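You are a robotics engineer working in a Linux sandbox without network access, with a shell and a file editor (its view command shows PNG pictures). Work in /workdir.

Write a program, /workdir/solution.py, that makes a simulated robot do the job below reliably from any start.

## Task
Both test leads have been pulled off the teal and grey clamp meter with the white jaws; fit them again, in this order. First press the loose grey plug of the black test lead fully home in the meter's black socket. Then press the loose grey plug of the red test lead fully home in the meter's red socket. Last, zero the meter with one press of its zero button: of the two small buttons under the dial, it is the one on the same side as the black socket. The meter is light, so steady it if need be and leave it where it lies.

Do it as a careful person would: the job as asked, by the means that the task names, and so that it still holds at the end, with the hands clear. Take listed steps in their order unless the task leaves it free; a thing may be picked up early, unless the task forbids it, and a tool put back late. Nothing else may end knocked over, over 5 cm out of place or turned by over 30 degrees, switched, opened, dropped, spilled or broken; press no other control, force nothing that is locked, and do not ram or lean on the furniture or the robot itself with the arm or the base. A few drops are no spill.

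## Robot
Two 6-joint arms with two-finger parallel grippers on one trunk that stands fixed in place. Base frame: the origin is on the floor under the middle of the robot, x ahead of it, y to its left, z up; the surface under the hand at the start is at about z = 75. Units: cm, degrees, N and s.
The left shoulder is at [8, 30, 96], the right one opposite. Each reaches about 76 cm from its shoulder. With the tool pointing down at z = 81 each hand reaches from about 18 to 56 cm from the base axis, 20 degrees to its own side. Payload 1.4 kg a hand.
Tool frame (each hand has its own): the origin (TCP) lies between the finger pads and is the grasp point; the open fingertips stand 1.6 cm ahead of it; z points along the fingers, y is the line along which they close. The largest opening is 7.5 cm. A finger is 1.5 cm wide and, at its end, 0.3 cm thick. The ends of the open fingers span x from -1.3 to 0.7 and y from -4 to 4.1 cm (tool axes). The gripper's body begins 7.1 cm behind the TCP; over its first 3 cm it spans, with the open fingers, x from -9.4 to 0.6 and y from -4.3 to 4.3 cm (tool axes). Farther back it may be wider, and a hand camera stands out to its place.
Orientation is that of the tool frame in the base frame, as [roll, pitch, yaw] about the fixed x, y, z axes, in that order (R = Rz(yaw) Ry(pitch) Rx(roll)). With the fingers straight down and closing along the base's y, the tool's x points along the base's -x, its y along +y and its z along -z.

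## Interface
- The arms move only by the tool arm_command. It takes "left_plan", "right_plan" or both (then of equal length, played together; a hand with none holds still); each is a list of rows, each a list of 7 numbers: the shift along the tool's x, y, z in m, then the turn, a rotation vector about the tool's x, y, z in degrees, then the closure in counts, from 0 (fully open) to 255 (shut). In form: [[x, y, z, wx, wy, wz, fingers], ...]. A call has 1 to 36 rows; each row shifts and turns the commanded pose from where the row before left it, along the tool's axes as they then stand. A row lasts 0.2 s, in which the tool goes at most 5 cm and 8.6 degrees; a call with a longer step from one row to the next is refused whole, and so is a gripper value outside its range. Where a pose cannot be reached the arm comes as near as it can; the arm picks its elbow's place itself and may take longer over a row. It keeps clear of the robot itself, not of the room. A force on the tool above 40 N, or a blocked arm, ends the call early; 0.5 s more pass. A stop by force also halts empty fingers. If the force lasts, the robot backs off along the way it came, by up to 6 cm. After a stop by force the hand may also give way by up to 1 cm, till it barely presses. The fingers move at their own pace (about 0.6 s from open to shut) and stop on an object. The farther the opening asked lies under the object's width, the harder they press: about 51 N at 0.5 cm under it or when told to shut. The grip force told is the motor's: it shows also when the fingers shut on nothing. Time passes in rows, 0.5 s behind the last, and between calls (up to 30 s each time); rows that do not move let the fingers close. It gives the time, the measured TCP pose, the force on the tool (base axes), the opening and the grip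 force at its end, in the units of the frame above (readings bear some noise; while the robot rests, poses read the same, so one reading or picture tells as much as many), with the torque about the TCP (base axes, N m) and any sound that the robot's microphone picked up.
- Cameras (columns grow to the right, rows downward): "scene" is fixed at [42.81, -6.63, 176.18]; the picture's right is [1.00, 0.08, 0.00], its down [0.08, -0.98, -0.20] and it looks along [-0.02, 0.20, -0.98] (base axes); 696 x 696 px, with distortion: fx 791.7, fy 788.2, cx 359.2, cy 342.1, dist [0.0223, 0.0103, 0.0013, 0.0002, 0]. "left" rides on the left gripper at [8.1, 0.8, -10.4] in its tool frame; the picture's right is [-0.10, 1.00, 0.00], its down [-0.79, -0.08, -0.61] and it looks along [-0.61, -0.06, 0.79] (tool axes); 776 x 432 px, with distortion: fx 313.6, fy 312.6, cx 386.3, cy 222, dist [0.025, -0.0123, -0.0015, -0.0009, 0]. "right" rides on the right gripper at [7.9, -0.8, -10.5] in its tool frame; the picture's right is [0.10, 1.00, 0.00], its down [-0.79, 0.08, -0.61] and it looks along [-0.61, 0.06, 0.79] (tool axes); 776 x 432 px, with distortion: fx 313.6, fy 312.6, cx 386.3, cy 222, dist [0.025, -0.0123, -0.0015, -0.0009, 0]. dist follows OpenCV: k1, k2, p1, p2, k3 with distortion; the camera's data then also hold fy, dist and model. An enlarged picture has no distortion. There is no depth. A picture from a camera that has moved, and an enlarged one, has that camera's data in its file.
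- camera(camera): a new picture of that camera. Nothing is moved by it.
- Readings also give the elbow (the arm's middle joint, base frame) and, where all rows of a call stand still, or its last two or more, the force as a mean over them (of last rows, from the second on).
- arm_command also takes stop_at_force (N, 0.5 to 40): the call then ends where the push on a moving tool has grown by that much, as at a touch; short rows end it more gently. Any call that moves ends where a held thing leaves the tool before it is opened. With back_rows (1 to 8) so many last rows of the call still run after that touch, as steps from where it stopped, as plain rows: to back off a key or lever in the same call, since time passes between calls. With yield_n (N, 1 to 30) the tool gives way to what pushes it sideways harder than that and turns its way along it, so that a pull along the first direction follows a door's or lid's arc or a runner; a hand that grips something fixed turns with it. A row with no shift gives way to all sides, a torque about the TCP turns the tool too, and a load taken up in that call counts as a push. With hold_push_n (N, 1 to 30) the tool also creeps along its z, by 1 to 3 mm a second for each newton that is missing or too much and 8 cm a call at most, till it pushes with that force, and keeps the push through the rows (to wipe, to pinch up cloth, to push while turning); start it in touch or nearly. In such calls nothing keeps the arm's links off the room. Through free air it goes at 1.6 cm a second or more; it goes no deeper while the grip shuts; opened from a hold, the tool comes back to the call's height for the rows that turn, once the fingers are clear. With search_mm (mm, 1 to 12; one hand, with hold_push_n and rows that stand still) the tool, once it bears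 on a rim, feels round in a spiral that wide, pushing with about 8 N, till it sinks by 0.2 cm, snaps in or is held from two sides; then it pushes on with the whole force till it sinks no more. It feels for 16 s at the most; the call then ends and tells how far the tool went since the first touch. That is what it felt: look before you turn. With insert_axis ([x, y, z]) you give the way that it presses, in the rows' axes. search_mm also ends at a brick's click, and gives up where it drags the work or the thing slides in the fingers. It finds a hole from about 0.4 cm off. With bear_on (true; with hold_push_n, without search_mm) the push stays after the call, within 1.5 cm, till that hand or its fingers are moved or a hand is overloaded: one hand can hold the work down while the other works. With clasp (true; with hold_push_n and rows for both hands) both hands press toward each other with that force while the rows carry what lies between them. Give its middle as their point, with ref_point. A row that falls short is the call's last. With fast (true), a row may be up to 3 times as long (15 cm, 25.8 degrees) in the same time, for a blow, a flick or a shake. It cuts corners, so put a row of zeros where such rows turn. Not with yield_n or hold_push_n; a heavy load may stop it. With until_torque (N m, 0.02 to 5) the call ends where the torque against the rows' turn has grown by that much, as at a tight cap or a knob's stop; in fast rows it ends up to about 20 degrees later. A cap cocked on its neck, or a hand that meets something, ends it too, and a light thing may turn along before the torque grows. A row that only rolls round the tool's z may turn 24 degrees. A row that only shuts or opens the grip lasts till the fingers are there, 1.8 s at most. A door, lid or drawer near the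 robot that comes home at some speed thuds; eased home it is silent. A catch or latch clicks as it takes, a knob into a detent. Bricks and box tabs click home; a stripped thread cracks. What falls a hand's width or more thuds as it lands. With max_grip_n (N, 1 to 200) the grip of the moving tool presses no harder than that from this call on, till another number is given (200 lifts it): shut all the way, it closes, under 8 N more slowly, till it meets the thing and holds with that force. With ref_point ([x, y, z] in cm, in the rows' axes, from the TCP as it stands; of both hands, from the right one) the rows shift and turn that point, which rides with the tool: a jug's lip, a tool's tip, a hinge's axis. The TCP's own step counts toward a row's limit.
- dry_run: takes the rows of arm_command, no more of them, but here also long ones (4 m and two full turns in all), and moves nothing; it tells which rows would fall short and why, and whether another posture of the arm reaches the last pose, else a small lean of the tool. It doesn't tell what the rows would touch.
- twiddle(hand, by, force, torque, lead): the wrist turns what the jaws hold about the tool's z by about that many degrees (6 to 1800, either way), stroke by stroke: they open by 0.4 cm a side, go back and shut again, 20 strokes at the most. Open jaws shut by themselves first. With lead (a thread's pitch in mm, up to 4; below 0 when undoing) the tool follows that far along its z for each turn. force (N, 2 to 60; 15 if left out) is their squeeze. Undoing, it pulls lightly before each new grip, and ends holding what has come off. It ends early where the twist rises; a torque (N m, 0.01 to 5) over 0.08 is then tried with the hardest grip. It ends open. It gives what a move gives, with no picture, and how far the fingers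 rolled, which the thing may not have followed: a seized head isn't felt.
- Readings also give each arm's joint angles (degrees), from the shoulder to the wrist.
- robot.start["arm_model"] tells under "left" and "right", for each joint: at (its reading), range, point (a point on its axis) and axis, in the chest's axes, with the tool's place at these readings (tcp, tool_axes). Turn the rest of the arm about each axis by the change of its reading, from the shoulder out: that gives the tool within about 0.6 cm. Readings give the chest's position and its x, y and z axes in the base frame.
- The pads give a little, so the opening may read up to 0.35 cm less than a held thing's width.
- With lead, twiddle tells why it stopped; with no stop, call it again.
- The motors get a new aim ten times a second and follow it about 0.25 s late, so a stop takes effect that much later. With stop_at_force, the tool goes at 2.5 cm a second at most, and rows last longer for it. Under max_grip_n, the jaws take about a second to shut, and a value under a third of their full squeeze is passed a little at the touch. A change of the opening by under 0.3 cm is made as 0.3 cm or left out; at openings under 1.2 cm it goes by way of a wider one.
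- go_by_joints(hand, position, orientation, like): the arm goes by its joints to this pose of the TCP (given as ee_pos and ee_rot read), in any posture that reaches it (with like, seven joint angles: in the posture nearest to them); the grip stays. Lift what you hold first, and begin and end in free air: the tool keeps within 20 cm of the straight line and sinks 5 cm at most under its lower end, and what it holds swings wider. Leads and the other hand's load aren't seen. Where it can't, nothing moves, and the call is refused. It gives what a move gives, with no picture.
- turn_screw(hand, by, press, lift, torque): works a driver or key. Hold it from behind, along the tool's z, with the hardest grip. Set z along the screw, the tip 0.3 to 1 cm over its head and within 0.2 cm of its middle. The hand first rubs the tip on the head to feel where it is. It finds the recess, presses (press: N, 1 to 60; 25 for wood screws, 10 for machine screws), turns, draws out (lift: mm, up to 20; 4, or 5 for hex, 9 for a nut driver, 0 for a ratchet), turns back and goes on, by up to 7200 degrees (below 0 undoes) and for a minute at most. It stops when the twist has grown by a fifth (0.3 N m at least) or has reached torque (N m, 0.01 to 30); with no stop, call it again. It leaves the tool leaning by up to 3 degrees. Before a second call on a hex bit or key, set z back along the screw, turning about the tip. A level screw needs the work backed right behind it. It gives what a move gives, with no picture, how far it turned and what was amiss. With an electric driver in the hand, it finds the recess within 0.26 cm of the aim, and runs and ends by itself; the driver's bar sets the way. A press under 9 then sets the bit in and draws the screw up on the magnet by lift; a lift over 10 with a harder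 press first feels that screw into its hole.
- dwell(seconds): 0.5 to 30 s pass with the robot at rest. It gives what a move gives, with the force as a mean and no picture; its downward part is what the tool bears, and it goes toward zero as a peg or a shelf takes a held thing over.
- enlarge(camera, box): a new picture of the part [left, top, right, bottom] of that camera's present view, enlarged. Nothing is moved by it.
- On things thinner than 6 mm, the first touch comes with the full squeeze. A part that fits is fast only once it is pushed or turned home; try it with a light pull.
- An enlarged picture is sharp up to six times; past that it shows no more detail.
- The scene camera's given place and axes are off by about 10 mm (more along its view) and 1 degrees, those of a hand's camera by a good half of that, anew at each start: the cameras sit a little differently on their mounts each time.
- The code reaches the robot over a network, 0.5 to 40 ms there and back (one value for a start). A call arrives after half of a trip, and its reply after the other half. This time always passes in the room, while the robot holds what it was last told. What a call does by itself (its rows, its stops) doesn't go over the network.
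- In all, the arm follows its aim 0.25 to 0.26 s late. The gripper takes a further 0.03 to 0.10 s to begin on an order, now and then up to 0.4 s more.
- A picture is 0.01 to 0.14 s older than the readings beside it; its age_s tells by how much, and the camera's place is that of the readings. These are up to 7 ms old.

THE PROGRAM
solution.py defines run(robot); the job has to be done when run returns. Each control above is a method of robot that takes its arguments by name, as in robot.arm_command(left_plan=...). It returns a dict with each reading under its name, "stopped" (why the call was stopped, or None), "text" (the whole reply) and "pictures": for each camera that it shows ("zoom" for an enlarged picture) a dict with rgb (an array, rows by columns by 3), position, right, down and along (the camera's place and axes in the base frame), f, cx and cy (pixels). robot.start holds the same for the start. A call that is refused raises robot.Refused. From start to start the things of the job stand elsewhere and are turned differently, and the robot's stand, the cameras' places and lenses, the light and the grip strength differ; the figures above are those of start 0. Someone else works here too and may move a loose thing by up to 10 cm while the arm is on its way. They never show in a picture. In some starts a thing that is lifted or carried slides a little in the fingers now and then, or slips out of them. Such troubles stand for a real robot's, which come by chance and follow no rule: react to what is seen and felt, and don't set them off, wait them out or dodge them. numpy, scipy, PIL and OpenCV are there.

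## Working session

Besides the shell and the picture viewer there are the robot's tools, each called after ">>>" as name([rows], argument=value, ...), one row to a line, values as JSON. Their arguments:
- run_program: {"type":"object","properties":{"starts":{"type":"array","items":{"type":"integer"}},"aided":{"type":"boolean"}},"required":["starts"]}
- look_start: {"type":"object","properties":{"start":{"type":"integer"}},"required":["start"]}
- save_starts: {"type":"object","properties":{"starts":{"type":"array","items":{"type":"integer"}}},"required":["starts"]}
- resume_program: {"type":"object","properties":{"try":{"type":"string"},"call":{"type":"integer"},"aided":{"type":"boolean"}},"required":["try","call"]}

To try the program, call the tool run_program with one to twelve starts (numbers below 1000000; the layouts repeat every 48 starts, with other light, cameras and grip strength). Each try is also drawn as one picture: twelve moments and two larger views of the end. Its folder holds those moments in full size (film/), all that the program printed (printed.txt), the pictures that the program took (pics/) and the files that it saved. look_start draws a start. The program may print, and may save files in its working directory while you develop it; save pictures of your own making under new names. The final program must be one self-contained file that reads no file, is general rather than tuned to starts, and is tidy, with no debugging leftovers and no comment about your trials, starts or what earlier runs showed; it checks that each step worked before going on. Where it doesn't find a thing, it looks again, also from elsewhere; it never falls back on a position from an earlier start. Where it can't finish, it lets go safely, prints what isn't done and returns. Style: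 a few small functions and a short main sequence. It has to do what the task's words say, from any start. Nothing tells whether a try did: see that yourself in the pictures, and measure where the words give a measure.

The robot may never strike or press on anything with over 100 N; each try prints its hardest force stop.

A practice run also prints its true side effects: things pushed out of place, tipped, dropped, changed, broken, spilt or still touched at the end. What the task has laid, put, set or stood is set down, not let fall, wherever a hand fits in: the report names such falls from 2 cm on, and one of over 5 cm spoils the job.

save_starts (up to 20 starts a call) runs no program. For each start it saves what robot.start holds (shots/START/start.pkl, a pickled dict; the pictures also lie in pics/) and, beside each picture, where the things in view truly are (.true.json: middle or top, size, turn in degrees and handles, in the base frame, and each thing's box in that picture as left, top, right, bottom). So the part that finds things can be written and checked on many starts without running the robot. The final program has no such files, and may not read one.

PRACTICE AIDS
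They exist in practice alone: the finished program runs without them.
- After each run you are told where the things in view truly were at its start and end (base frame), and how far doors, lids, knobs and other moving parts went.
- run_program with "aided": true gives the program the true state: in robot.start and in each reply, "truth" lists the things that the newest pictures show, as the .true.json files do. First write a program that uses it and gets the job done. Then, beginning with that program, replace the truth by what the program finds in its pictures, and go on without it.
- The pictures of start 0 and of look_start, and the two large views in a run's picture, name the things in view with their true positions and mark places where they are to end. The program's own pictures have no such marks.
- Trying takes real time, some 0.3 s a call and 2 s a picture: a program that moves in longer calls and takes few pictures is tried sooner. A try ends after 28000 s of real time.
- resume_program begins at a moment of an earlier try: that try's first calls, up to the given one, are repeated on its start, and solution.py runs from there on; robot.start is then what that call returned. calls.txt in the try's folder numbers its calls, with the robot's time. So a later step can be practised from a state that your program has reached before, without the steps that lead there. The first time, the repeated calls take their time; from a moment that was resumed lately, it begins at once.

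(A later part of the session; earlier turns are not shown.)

```bash
cd /workdir; wc -l dev/p*.py dev/hook.py; cat dev/p1_geom.py dev/p2_shapes.py
```

```text
  100 dev/p1_geom.py
   57 dev/p2_shapes.py
  434 dev/p3_vision.py
  251 dev/p4_arm.py
  386 dev/p5_plan.py
  436 dev/p6_job.py
   76 dev/hook.py
 1740 total
"""Fits both test leads to the clamp meter, black before red, and then presses its zero button."""
from functools import partial
from itertools import product
from typing import Callable, NamedTuple

import cv2
import numpy as np
from scipy.optimize import least_squares, nnls
from scipy.spatial.transform import Rotation

X, Y, Z = np.eye(3)
inv, norm = np.linalg.inv, np.linalg.norm


class Trouble(Exception):
    """A step did not work this time."""


def need(value, trouble):
    if value is None or isinstance(value, (bool, np.bool_)) and not value:
        raise Trouble(trouble)
    return value


# ---------------------------------------------------------------- geometry (cm, degrees; poses may come in stacks)

def unit(v):
    return v / norm(v, axis=-1, keepdims=True)


def turn(vector):
    return Rotation.from_rotvec(np.reshape(vector, (-1, 3)), degrees=True).as_matrix().reshape(*np.shape(vector), 3)


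def spin(degrees, axis):
    return turn(np.multiply.outer(degrees, axis))


def turn_of(R):
    return Rotation.from_matrix(R).as_rotvec(degrees=True)


def frame(origin=(0, 0, 0), R=np.eye(3)):
    T = np.zeros((*np.broadcast_shapes(np.shape(origin)[:-1], R.shape[:-2]), 4, 4))
    T[..., :3, :3], T[..., :3, 3], T[..., 3, 3] = R, origin, 1
    return T


def apply(T, points):
    origin = T[..., :3, 3] if np.ndim(points) == 1 else T[..., None, :3, 3]
    return np.asarray(points, float) @ T[..., :3, :3].swapaxes(-1, -2) + origin


def shifted(T, by):
    return frame(T[..., :3, 3] + by, T[..., :3, :3])


def level(T):
    """The same place and heading, with z straight up."""
    return frame(T[..., :3, 3], spin(bearing(T[..., :3, 0]), Z))


def angle(a, b):
    return np.degrees(np.arccos(np.clip((unit(a) * unit(b)).sum(-1), -1, 1)))


def degrees_between(A, B):
    return np.degrees(np.arccos(np.clip(((A * B)[..., :3, :3].sum((-1, -2)) - 1) / 2, -1, 1)))


def bearing(v):
    return np.degrees(np.arctan2(v[..., 1], v[..., 0]))


def ramp(value, zero, one):
    return np.clip((value - zero) / (one - zero), 0, 1)


def grid(*axes):
    """Every combination of the values, one array for each axis."""
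    return np.array(list(product(*axes)), float).T


def balls(points, radius=0.0):
    return np.concatenate([points, np.broadcast_to(radius, points.shape[:-1])[..., None]], -1)


def clearance(things, solids):
    """The gap between balls and solids, which are boxes with rounded edges: pose, lowest corner, highest corner, radius."""
    gaps = np.full(things.shape[:-2], np.inf)
    for pose, low, high, radius in solids:
        local = apply(inv(pose), things[..., :3])
        beyond = np.maximum(low - local, local - high)
        gaps = np.minimum(gaps, (norm(np.maximum(beyond, 0), axis=-1) + np.minimum(beyond.max(-1), 0) - things[..., 3]).min(-1) - radius)
    return gaps


def apart(a, b):
    a, b = a[..., :, None, :], b[..., None, :, :]
    return (norm(a[..., :3] - b[..., :3], axis=-1) - a[..., 3] - b[..., 3]).min((-1, -2))


# ---------------------------------------------------------------- shapes, as sets of convex parts

def rings(profile, axis=Z, origin=(0, 0, 0)):
    """A turned part from (place along the axis, radius) pairs."""
    a = np.linspace(0, 2 * np.pi, 32, endpoint=False)[:, None]
    circle = np.cos(a) * Y + np.sin(a) * np.cross(axis, Y)
    return np.vstack([origin + s * axis + r * circle for s, r in profile])


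def block(xs, ys, zs):
    return np.array(list(product(xs, ys, zs)), float)


def plug_parts(height, tail_height, neck, length):
    """Origin under the barrel, z up the barrel, x along the tail."""
    up = tail_height * Z
    return {"barrel": rings([(0, 0.35), (0.2, 0.55), (height - 0.229, 0.55), (height - 0.023, 0.416)]),
            "cap": rings([(height - 0.023, 0.416), (height, 0.416)]),
            "neck": rings([(0, 0.513), (neck, 0.513), (neck + 0.218, 0.394)], X, up),
            "tail": rings([(neck + 0.218, 0.394), (length, 0.295)], X, up),
            "lead": rings([(length, 0.18), (length + 0.7, 0.18)], X, up)}


def finger_parts(gap):
    """Both fingers in the tool frame: the slim end of each, and its thick root."""
    def section(side, z, front, thickness):
        pad, rear = gap / 2 + 0.015 * (1.45 - z), -0.57 - 0.79 * (1.45 - z)
        return [(front, side * pad, z), (front, side * (pad + thickness), z), (rear, side * pad, z), (rear, side * (pad + 0.3), z)]

    parts = {}
    for side in (-1, 1):
        kink = section(side, -1.264, 0.705, 0.726)
        parts["end", side] = np.array(section(side, 1.45, 0.69, 0.288) + kink)
        parts["root", side] = np.array(kink + section(side, -3.15, 0.79, 1.392))
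    return parts


TABLE = 75.0
PLUG_SIZES = {"black": (2.903, 2.38, 1.613, 3.24), "red": (1.591, 1.061, 2.066, 4.105)}
RIVAL = {"black": "red", "red": "black"}
BODY = ("barrel", "neck", "tail")
PLUGS = {colour: plug_parts(*sizes) for colour, sizes in PLUG_SIZES.items()}

# The meter's origin is on its face between the sockets, with x toward the jaws and z out of the face.
SOCKETS = {"black": 0.99 * Y, "red": -1.21 * Y}
SEATED = 0.2
JAWS = block((14.5, 22), (-2.6, 2.6), (-1.2,))
ZERO = np.array([3.5, 1.1, 0.146])
METER = {**{colour: rings([(0, 0.54), (0.08, 0.54)], Z, place) for colour, place in SOCKETS.items()},
         "zero": block((3.15, 3.85), (0.305, 1.895), (0, 0.146)),
         "hold": block((3.15, 3.85), (-1.895, -0.305), (0, 0.146)),
         "dial": rings([(0, 1.627), (0.55, 1.627)], Z, 6.5 * X),
         "bezel": block((9.96, 13.05), (-2.4, 2.4), (0, 0.05)),
         "screen": block((10.3, 12.705), (-2.056, 2.056), (0.05,)),
         "panel": np.vstack([block((x,), (-y, y), (-0.155, 0)) for x, y in ((-1.26, 2.16), (4.09, 2.487), (13.5, 2.62))])}
```

```bash
cd /workdir; cat dev/p5_plan.py
```

```text
# ---------------------------------------------------------------- room for the hands

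HOPELESS = 100.0


def bench_top(height=TABLE):
    return [(np.eye(4), (-100, -200, 0), (200, 200, height), 0)]


def inland(bench, places):
    """How far ahead places have to be shifted to lie well behind the bench's front edge."""
    front = (bench.spots[:, 0] + 0.3 * abs(bench.spots[:, 1] - places[..., None, 1])).min(-1)
    return np.clip(front + 4 - places[..., 0], 0, 8)


def meter_solids(meter):
    """The case, the jaws, the trigger and the dial."""
    return [(meter, (-1.8, -2.5, -2.6), (13.8, 2.5, -0.5), 0.5), (meter, (14, -1.9, -1.8), (21.4, 1.9, -1.3), 0.5),
            (meter, (8.5, 0, -3), (15, 5, -0.5), 0), (meter, (5, -1.5, 0), (8, 1.5, 0.6), 0)]


def plug_solids(colour, plug, seated=True):
    """The barrel and the tail; the room under the tail of a seated plug cannot be reached from above."""
    height, tail_height, _, length = PLUG_SIZES[colour]
    return [(plug, (0, 0, 0.3), (0, 0, height - 0.4), 0.55), (plug, (0, 0, 0 if seated else tail_height), (length + 2, 0, tail_height), 0.45)]


def underside(colour, plug):
    return apply(plug, PLUGS[colour]["barrel"])[..., 2].min(-1)


def fingers(T, gap):
    """Points on the fingers of a tool at T, as balls."""
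    ends = [np.linspace(part[:4], part[4:], 5).reshape(-1, 2, 2, 3) for part in finger_parts(gap).values()]
    return balls(apply(T, np.vstack([np.linspace(end[:, 0], end[:, 1], 6).reshape(-1, 3) for end in ends])))


def hand(T, gap):
    """Balls that fill the rest of the hand: the fingers' carriages, the body, the motor and the camera."""
    parts = np.vstack([grid((-3.4, -0.8), (-gap / 2 - 0.8, gap / 2 + 0.8), (-4.8,), (1.5,)).T, grid((-7.2, -4.4, -1.6), (-2.3, 2.3), (-9.3,), (2.8,)).T,
                       [(-4.4, 0, -13.5, 4), (3.5, 0, -12, 1.5), (8.4, 0, -11.2, 2.2)]])
    return balls(apply(T, parts[:, :3]), parts[:, 3])


def limb(side, T, gap):
    """Balls that fill the hand and the arm."""
    elbow, bend, wrist = np.moveaxis(skeleton(side, joints_of(side, T)), -2, 0)
    middles = np.stack([wrist, *np.linspace(bend, elbow, 5), *np.linspace(elbow, SHOULDER[side], 4)[1:3]], -2)
    return np.concatenate([hand(T, gap), balls(middles, (6, 6, 4.5, 4.5, 5.5, 6.5, 6, 5))], -2)


def shortfall(have, want):
    """A cost that grows from 0, at what is wanted, to hopeless where nothing is left."""
    return HOPELESS * (have <= 0) + 10 * ramp(have, want, 0) ** 2


def awkwardness(side, poses, gap, solids, room):
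    """How near tool poses, and the way down to them, bring the arm to its limits and the hand to solids."""
    cost = shortfall(np.minimum(leeway(side, poses), leeway(side, shifted(poses, HOVER * Z)) + 3), 14)
    ok = cost < HOPELESS
    if ok.any():
        cost[ok] += shortfall(clearance(fingers(poses[ok], gap), solids), room) + shortfall(clearance(hand(poses[ok], gap), solids), 1.2)
    return cost


def discomfort(poses):
    """A hand that leans far sees the bench poorly."""
    return ((np.degrees(np.arcsin(np.clip(-poses[..., 2, 0], -1, 1))) - 12) / 18) ** 2


def cheapest(costs, *stacks):
    best = np.unravel_index(costs.argmin(), costs.shape)
    return costs[best], *(np.broadcast_to(stack, (*costs.shape, 4, 4))[best] for stack in stacks)


def first_clear(costs, rooms, clear, *stacks):
    """The cheapest choice for two arms that passes the test; those like one that fails, or with no more room, cost more."""
    costs = costs + np.zeros_like(rooms)
    for _ in range(30):
        cost, *choice = cheapest(costs, *stacks)
        if cost >= HOPELESS or clear is None or clear(*choice):
            return cost, *choice
        failed = costs.argmin()
        costs += 3 * (rooms < rooms.flat[failed] + 0.7) + 3 * (norm((stacks[-1] - choice[-1])[..., :3, 3], axis=-1) < 0.01)
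    return HOPELESS, *choice


# ---------------------------------------------------------------- leads

class Lead(NamedTuple):
    """In the meter's frame: where a lead stays put and where it heads for, its length up to there if pinned, the turn that straightens it,
    and whether the other lead lies across it near its plug."""
    anchor: np.ndarray
    course: np.ndarray
    free: float
    ease: float
    crossed: bool


def read_lead(view, colour, plug, meter):
    """A lead counts as pinned if it heads into the meter or goes out of sight at its edge, and does not show on its face."""
    points, shows = trace_lead(view, colour, plug)
    near = np.vstack([apply(plug, (0.7, 0, PLUG_SIZES[colour][1])), points[:9]])
    crossed = (colours(view.sample(view.project(np.linspace(near[:-1], near[1:], 24))))[RIVAL[colour]] > 0.6).any()
    points, plug = apply(inv(meter), points) * [1, 1, 0] - 1.55 * Z, inv(meter) @ plug
    onward = points + (points - points[np.maximum(np.arange(len(points)) - 3, 0)])
    gaps, gaps_onward = (clearance(balls(course[:, None]), meter_solids(np.eye(4))) for course in (points, onward))
    lengths, first = LEAD_STEP * np.arange(len(points)), np.append(gaps[:-1] < 0.5, True).argmax()
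    spare, there = lengths - norm(points - SOCKETS[colour], axis=1), slice(first, first + 10)
    lost = gaps_onward[first] < -0.6 or ((shows < 0.25) & (gaps < 0.3))[there].any() or gaps[-1] < 1.3 and first + 4 > len(points)
    pinned = lost and ((shows > 0.5) & (gaps < -0.9))[there].sum() < 4 and spare[first] < 22
    last = first if pinned else np.append(spare[:-1] > 12, True).argmax()
    chords = np.unwrap([bearing(plug[:3, 0]), *bearing(points[:last + 1] - plug[:3, 3]), bearing(points[last] - SOCKETS[colour])], period=360)
    course = points[last] + 8 * pinned * unit(plug[:3, 3] - points[last]) * [1, 1, 0]
    return Lead(points[last], course, lengths[last] if pinned else np.inf, chords[-1] - chords[0], crossed and not pinned)


def first_lift(plug, lead):
    """Up, no farther than a short, pinned lead allows; toward the lead, or away from it to get out from under the other one."""
    return min(3.2, 0.5 + 0.3 * lead.free) * Z + (-3.2 if lead.crossed else 1.2) * plug[:3, 0] * [1, 1, 0]


def lacking(colour, lead):
    """By how much a pinned lead is too short for its plug to be brought to the socket."""
    return norm((lead.anchor - SOCKETS[colour])[:2]) + 12 - lead.free


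def lead_costs(colour, lead, seats):
    """For plugs seated in these ways, how near tail and lead will pass to what has to stay clear."""
    _, tail_height, _, length = PLUG_SIZES[colour]
    tails, share = apply(seats, block(np.linspace(1, length, 5), (0,), (tail_height,))), np.linspace(0, 1, 30)[:, None]
    ends = tails[:, -1:]
    curves = (1 - share) ** 2 * ends + 2 * share * (1 - share) * (ends + 8 * seats[:, None, :3, 0]) + share ** 2 * lead.course
    trails = np.concatenate([tails, curves], 1)
    keep_clear = [(curves, SOCKETS[colour]), (trails, ZERO)] + [(trails, SOCKETS["red"])] * (colour == "black")
    return 10 * ramp(seats[:, 0, 0], 0.1, 0.9) + sum(1.5 * shortfall(norm((points - place)[..., :2], axis=-1).min(1) + 0.1, 3.2) for points, place in keep_clear)


# ---------------------------------------------------------------- choosing grasps

class Grasp(NamedTuple):
    """The tool's pose in the plug's frame as the fingers begin to shut and once they have, and what follows on the grasp."""
    cost: float
    side: str
    opening: float
    tool: np.ndarray
    shut: np.ndarray
    way: np.ndarray
    sequel: str


SEATS = {colour: frame(place + SEATED * Z, spin(np.arange(0, 360, 6), Z)) for colour, place in SOCKETS.items()}


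def barrel_grasps(colour):
    """The tool in the plug's frame, with its pads on both sides of the barrel."""
    flip, tilt = grid((0, 180), range(0, 46, 5))
    poses, lowest = tool((0, 0, 0), flip, tilt), {"black": 0.9, "red": 0.38}[colour] + 0.44 * np.sin(np.radians(tilt))
    return shifted(poses, lowest[:, None] * Z - apply(poses, (0.25, 0, 1.45)))


def rod_grasps(plug, rod):
    """The tool in the plug's frame, from about above, with its pads on both sides of a round part that lies along the rod's x,
    and how far the fingertips reach past that part's middle."""
    up = (plug @ rod)[2, :3]
    roll, flip, tilt, depth = grid(range(-30, 31, 10), (0, 180), range(-10, 41, 10), (0.25, 0.6))
    poses = tool((0, 0, 0), flip, tilt)
    poses = shifted(poses, (0.4 * abs(np.sin(np.radians(tilt))) - depth)[:, None] * Z - apply(poses, np.outer(0.2 + 0.1 * np.sign(tilt), X)[:, None] + 1.45 * Z)[:, 0])
    return rod @ frame(R=spin(roll - np.degrees(np.arctan2(up[1], up[2])), X)) @ poses, depth


def seat_reach(bench, side, poses):
    meter = bench.meters[side]
    cost = awkwardness(side, meter @ poses, 1.7, bench_top(meter[2, 3] - 3.1) + meter_solids(meter), 0.3)
    return cost + 15 * ramp(leeway(side, meter @ poses), 12, 0) ** 2 + 2 * discomfort(meter @ poses)


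def blindness(colour, helds):
    """The hand's camera sees little past a tail that points at it, least past a low one."""
    return 36 / PLUG_SIZES[colour][1] * ramp(-helds[:, 2, :1], 0.5, 0.707) ** 2


def crowding(colour, poses, seats, others):
    """How near the fingers at these poses, and the tails of plugs in these seats, come to other solids."""
    tails = balls(apply(seats, np.outer(range(1, 7), X) + PLUG_SIZES[colour][1] * Z), 0.5)
    return shortfall(clearance(fingers(poses, 1.4), others) - 0.4, 0.6) + shortfall(clearance(tails, others), 1)


def press_costs(bench, side):
    """The costs and the tool poses, in the meter's frame, of pressing the zero button on a bare meter; best is upright and along its long side."""
    meter, aside = bench.meters[side], (0, 0.45, -0.3)[bench.failures("press") % 3]
    heading, tilt, roll = grid(range(0, 360, 12), range(10, 61, 7), (-24, -12, 0, 12, 24))
    presses = tool(ZERO + aside * Y, heading, tilt, roll) @ frame(-TIP)
    costs = awkwardness(side, meter @ presses, 0, bench_top(meter[2, 3] - 3.1) + meter_solids(meter)[1:], 1.3)
    return costs + (tilt / 16) ** 2 + (roll / 12) ** 2 + 1.5 * presses[:, 1, 1] ** 2, presses


def jostle(presses, colour, seat):
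    """How near a hand that presses the button comes to a seated plug."""
    solids = plug_solids(colour, seat)
    return shortfall(clearance(fingers(presses, 0), solids), 1.3) + shortfall(clearance(hand(presses, 0), solids), 1.2)


def hindrance(bench, colour, lead):
    """For each way to turn a plug in its socket, how much harder that makes what is left to do."""
    costs, presses = map(np.concatenate, zip(*(press_costs(bench, side) for side in SHOULDER)))
    best = np.argsort(costs)[:300]
    costs, presses = costs[best] + sum(jostle(presses[best], *seated) for seated in bench.seated.items()), presses[best]
    total = np.array([(costs + jostle(presses, colour, seat)).min().clip(0, 40) for seat in SEATS[colour]])
    if colour == "black":
        seats, by_flip = SEATS["red"][::2], []
        for tools in np.split(barrel_grasps("red"), 2):
            poses = seats @ tools[:-1, None]
            costs = np.min([seat_reach(bench, side, poses) for side in SHOULDER], 0) + lead_costs("red", lead, seats) + blindness("red", inv(tools[:-1]))
            by_flip.append([np.sort(costs + crowding("red", poses, seats, plug_solids("black", black)), None)[:5].mean() for black in SEATS["black"]])
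        total += np.clip(by_flip, 0, 30).mean(0) + np.clip(np.min(by_flip, 0) - 15, 0, 60)
    return total - total.min()


def bend_costs(bench, colour, lead, helds, straight=None):
    """How far the lead has to bend for each way to turn a plug over its socket; the hand's heading for a straight lead tells which way round."""
    seats = SEATS[colour]
    bend = (bearing(lead.course - SOCKETS[colour]) - bearing(seats[:, :3, 0]) + 180) % 360 - 180
    if straight is not None:
        bend = bend + 360 * np.round((straight[:, None] - heading_of(bench.meter @ seats @ inv(helds)[:, None]) - bend) / 360)
    return np.minimum(5 * (bend / 150) ** 2, 18)


def seat_costs(bench, side, colour, helds, lead, straight=None):
    """The costs of all ways to turn plugs held like this over their socket."""
    seats = SEATS[colour]
    poses = seats @ inv(helds)[:, None]
    cost = seat_reach(bench, side, poses) + lead_costs(colour, lead, seats) + bench.doubt(colour + " seat", seats)
    for other, seat in bench.seated.items():
        cost += crowding(colour, poses, seats, plug_solids(other, seat))
    return cost + blindness(colour, helds) + bend_costs(bench, colour, lead, helds, straight) + bench.hindrance


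def detour_cost(bench, colour, lead):
    """The cost of laying a plug down to seat it from the best of all grasps; it grows each time that this has not been enough."""
    best = min(seat_costs(bench, side, colour, inv(barrel_grasps(colour)), lead).min() for side in SHOULDER)
    return min(best + 38 + 10 * bench.failures(colour + " rest"), 85)


def turned_with(straight, giver, plug, take):
    """The heading at which the hand that takes over a plug would have a straight lead, from that for the hand that gives it."""
    return straight + heading_of(level(plug) @ take) - heading_of(giver)


def choose_meeting(bench, giver, colour, held, lead, straight, clear=None):
    """Where to hold up a plug by its tail for the other hand: the cost, the plug's pose, and that hand's grasp."""
    taker, takes, holder = OTHER[giver], barrel_grasps(colour), inv(held)
    sights = balls(np.linspace(apply(takes, LENS) + 2.3 * Z, Z, 30, axis=1))
    take_costs = (shortfall(apart(hand(takes, 2.2), hand(holder, 0.7)), 1.5)
                  + 5 * ramp(apart(sights, np.vstack([fingers(holder, 0.7), hand(holder, 0.7)])), 1.0, 0.2)
                  + shortfall(np.minimum(*(apart(fingers(takes, gap), fingers(holder, 1.2)) for gap in (1, 2.2))) - 0.35, 0.8))
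    later = take_costs[:, None] + seat_costs(bench, taker, colour, inv(takes), lead)
    x, y, yaw, roll, pitch = grid((30, 37), (-12, 0, 12), range(0, 360, 15), range(-75, 76, 15), (-30, -15, 0, 15))
    plugs = frame(np.column_stack([x, y, np.full_like(x, TABLE + 14)]), spin(yaw, Z) @ spin(pitch, Y) @ spin(roll, X))
    span = apply(bench.meter, lead.anchor) - plugs[:, :3, 3]
    base = shortfall(leeway(giver, plugs @ holder), 25) + norm(span, axis=1) / 12 + (angle(span, plugs[:, :3, 0]) / 120) ** 2
    base += inland(bench, plugs[:, :3, 3]) / 4 + bench.doubt("meeting", plugs)
    options = []
    for k in np.argsort(later.min(1))[:6]:
        bends = partial(bend_costs, bench, colour, lead, inv(takes[k, None]))
        cost = base + (later[k] + bends(turned_with(straight, plugs @ holder, plugs, takes[k])) - bends()).min(1)
        cost += sum(shortfall(leeway(taker, plugs @ frame(height * Z) @ takes[k]), 25) for height in (0, 8)) / 2
        best = np.argsort(cost)[:150]
        limbs = limb(giver, plugs[best] @ holder, 0.7), limb(taker, plugs[best] @ takes[k], 2.2)
        ways_in = limb(taker, shifted(plugs[best] @ frame(8 * Z) @ takes[k], (5 * np.sign(SHOULDER[taker][1]) * Y + Z) * np.arange(3)[:, None, None]), 2.2)
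        room = np.min([apart(limbs[0][:, -8:], limbs[1]), apart(limbs[0], limbs[1][:, -8:]), apart(limbs[0], ways_in).min(0) - 3], 0)
        cost = cost[best] + shortfall(room, 7) + sum(shortfall(clearance(part, bench_top()) - 3, 5) for part in limbs)
        options.append((cost, room, plugs[best], takes[k, None]))
    costs, rooms, plugs, takes = map(np.array, zip(*options))
    return first_clear(costs, rooms, clear, plugs, takes)


def direct_grasps(bench, side, colour, plug, lead, solids):
    """Grasps by the barrel, from which the plug can be seated; the closing pads may set a leaning plug straighter."""
    shuts, pivot = barrel_grasps(colour), 0.4 * PLUG_SIZES[colour][0] * Z
    later = seat_costs(bench, side, colour, inv(shuts), lead, heading_of(plug @ shuts) + lead.ease).min(1)
    for roll in (0, 10, 20, 28):
        righting, opening = frame(pivot, spin(-np.sign(plug[2, 1]) * roll, X)) @ frame(-pivot), 2.6 + roll / 40
        poses = plug @ righting @ shuts
        costs = awkwardness(side, poses, opening, solids + bench_top(underside(colour, plug)), 0.35) + discomfort(poses) / 2 + roll / 4
        for cost, after, shut in zip(costs, later, shuts):
            yield Grasp(cost + min(after, bench.detour), side, opening, righting @ shut, shut, -righting[:3, 2], "seat" if after < bench.detour else "lay down")


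def indirect_grasps(bench, side, colour, plug, lead, solids):
    """Grasps by the tail, for handing the plug over, and across the barrel, for laying it down elsewhere."""
    (height, tail_height, neck, _), detour = PLUG_SIZES[colour], bench.detour + 5
    for rod, opening in (frame((neck + 0.9, 0, tail_height)), 1.9), (frame(0.5 * height * Z, spin(-90, Y)), 2.4):
        tools, depths = rod_grasps(plug, rod)
        costs = awkwardness(side, plug @ tools, opening, solids + bench_top(underside(colour, plug) - 0.2), 0.4) + discomfort(plug @ tools) / 2
        costs += shortfall(clearance(fingers(tools, opening), plug_solids(colour, np.eye(4), seated=False)), 0.35) + 5 * (depths < 0.5)
        for k in np.argsort(costs)[:8]:
            straight = heading_of(plug @ tools[k]) + lead.ease
            after = 12 + choose_meeting(bench, side, colour, inv(tools[k]), lead, straight)[0] if rod[0, 3] and costs[k] < HOPELESS else np.inf
            way = inv(plug)[:3, :3] @ (tools[k][:3, 1] @ plug[2, :3] * (plug @ tools[k])[:3, 1] - Z)
            yield Grasp(costs[k] + min(after, detour), side, opening, tools[k], tools[k], unit(way), "hand over" if after < detour else "lay down")


def grasps(bench, colour, plugs, lead):
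    """The ways to take a plug, best first; plugs tells where it lies for each arm that may take it."""
    found = []
    for kind in (direct_grasps, indirect_grasps):
        if all(grasp.cost > 18 for grasp in found):
            found += [grasp._replace(cost=grasp.cost + bench.doubt(colour + side, grasp.tool)) for side, plug in plugs.items()
                      for grasp in kind(bench, side, colour, plug, lead, bench.solids(bench.meters[side])) if grasp.cost < HOPELESS]
    return sorted(found, key=lambda grasp: grasp.cost)


def hold_costs(bench, side, near):
    """The costs and the poses, in the meter's frame, of grips across the meter's case or its jaws, best near this place along it."""
    x, flip, tilt = grid((0, 2, 4, 6, 16.8), (0, 180), range(0, 41, 8))
    holds = tool(np.column_stack([x, 0 * x, -1.9 - 0.3 * (x > 15)]), flip, tilt) @ frame(0.4 * X - TIP)
    cost = awkwardness(side, bench.meter @ holds, 7.5, bench_top() + bench.solids(bench.meter), 0.6)
    return cost + abs(x - near) / 3 + discomfort(bench.meter @ holds) + bench.doubt("hold", holds), holds


def choose_pull(bench, side, colour, held, plug, lead, clear=None):
    """For drawing a pinned lead out: the other hand's grip on the meter, this hand's pose meanwhile, and its shift."""
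    end, anchor = apply(plug, PLUGS[colour]["lead"][:32].mean(0)), apply(bench.meter, lead.anchor)
    heading, tilt, roll = grid(heading_of(plug @ inv(held)) + np.arange(-60, 61, 20), range(0, 46, 15), range(-45, 46, 15))
    waits = tool((0, 0, 0), heading, tilt, roll)
    waits = shifted(waits, end - apply(waits @ held @ inv(plug), end))
    wait_costs = awkwardness(side, waits, 1, bench_top() + bench.solids(bench.meter), 1.5) + degrees_between(waits, plug @ inv(held)) / 30
    wait_costs += shortfall(underside(colour, waits @ held) - TABLE + 0.5, 1.5)
    veer, rise = grid(range(-75, 76, 25), (20, 35, 55))
    shifts = anchor + spin(bearing(end - anchor) + veer, Z) @ spin(rise, -Y) @ X * (lead.free + lacking(colour, lead) + 5) - end
    ends = shifted(waits[:, None], shifts)
    pull_costs = wait_costs[:, None] + shortfall(leeway(side, ends), 14) + abs(veer) / 25 + rise / 20 + shortfall(30 - abs(ends[..., 1, 3]), 8)
    costs, holds = hold_costs(bench, OTHER[side], lead.anchor[0])
    best, limbs = np.argsort(costs)[:20], (limb(side, waits[:, None], 1), limb(side, ends, 1))
    helpers = limb(OTHER[side], shifted(bench.meter @ holds[best, None], np.outer((0, HOVER), Z)), 7.5)
    rooms = np.array([np.minimum(apart(limbs[0], np.vstack(helper)), apart(limbs[1], helper[0])) for helper in helpers])
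    return first_clear(costs[best, None, None] + pull_costs + shortfall(rooms + 2, 9), rooms, clear, holds[best, None, None], waits[:, None], frame(shifts))


def choose_puller(bench, colour, plug, lead):
    """The side that should take a plug with a pinned lead, so that the other can steady the meter."""
    def cost(side):
        ways = grasps(bench, colour, {side: shifted(plug, bench.arms[side].drift)}, lead)
        return ways[0].cost + choose_pull(bench, side, colour, inv(ways[0].shut), shifted(plug, first_lift(plug, lead)), lead)[0] if ways else np.inf
    return min(SHOULDER, key=cost)


def choose_haul(bench, side):
    """The cost, the grip on the meter and the meter's new pose, for sliding it all or most of the way back to where it lay."""
    (costs, holds), shares = hold_costs(bench, side, 6), np.array([1, 0.8, 0.5])
    goals = between(level(bench.meter), level(bench.home), shares)[:, None]
    return cheapest(costs + shortfall(leeway(side, shifted(goals @ holds, bench.arms[side].drift)), 14) + 40 * (1 - shares[:, None]), holds, goals)


def choose_rest(bench, arm):
    """The tool's pose for standing its plug on a bare spot, as upright as it can, and handy for a new grasp.
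    Once let go, the plug keeps about a third of its turn, and its tail trails after a shift to the side."""
    here, plug, lead, takes = arm.pose @ arm.held, level(bench.plug), bench.lead, barrel_grasps(arm.colour)
    spots, turns = np.repeat(bench.spots, 7, 0), np.tile(np.arange(-90, 91, 30), len(bench.spots))
    kept = 0.3 * (bearing((inv(plug) @ here)[:3, 0]) + turns) - np.clip(2.2 * apply(inv(plug), spots)[:, 1], -50, 50)
    retakes = frame(spots, spin(kept, Z) @ plug[:3, :3])[:, None] @ takes
    later = np.min([np.maximum(20 - leeway(side, shifted(retakes, other.drift)), 0) + seat_costs(bench, side, arm.colour, inv(takes), lead).min(1)
                    for side, other in bench.arms.items()], (0, 2))
    taut = np.maximum(norm(spots - apply(bench.meter, lead.anchor), axis=1) - lead.free - 2, 0)
    spot_costs = (later + inland(bench, spots)) / 2 + norm(spots - plug[:3, 3], axis=1) / 3 + 5 * taut
    spot_costs += shortfall(leeway(arm.side, frame(spots + arm.drift, spin(turns, Z) @ arm.pose[:3, :3])) + 20, 20) / 5
    best, (tilt, roll) = np.argsort(spot_costs)[:250], grid(range(-15, 46, 10), range(-45, 46, 15))
    poses = tool(spots[best, None] + arm.drift, heading_of(arm.pose) + turns[best, None], tilt, roll)
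    lowest = np.minimum(apply(poses @ arm.held, THE_PLUG[arm.colour].corners)[..., 2].min(-1), apply(poses, TIP)[..., 2] - 0.5)
    poses = shifted(poses, (TABLE + 1.5 - lowest)[..., None] * Z)
    plugs = poses @ arm.held
    cost = (spot_costs[best, None] + angle(plugs[..., :3, 2], Z) / 6 + degrees_between(plugs, here) / 40 + bench.doubt(arm.colour + " rest", poses)).ravel()
    poses = poses.reshape(-1, 4, 4)
    best = np.argsort(cost + shortfall(leeway(arm.side, poses), 14))[:400]
    return cheapest(cost[best] + awkwardness(arm.side, poses[best], 2, bench_top() + bench.solids(bench.meters[arm.side]), 1.5), poses[best])[1]


def choose_press(bench, side):
    """Cost and tool pose, in the meter's frame, of the best way to put the shut fingertips on the zero button."""
    costs, presses = press_costs(bench, side)
    for colour, seat in bench.seated.items():
        costs = costs + jostle(presses, colour, seat)
    return cheapest(costs + bench.doubt("press", presses), presses)
```

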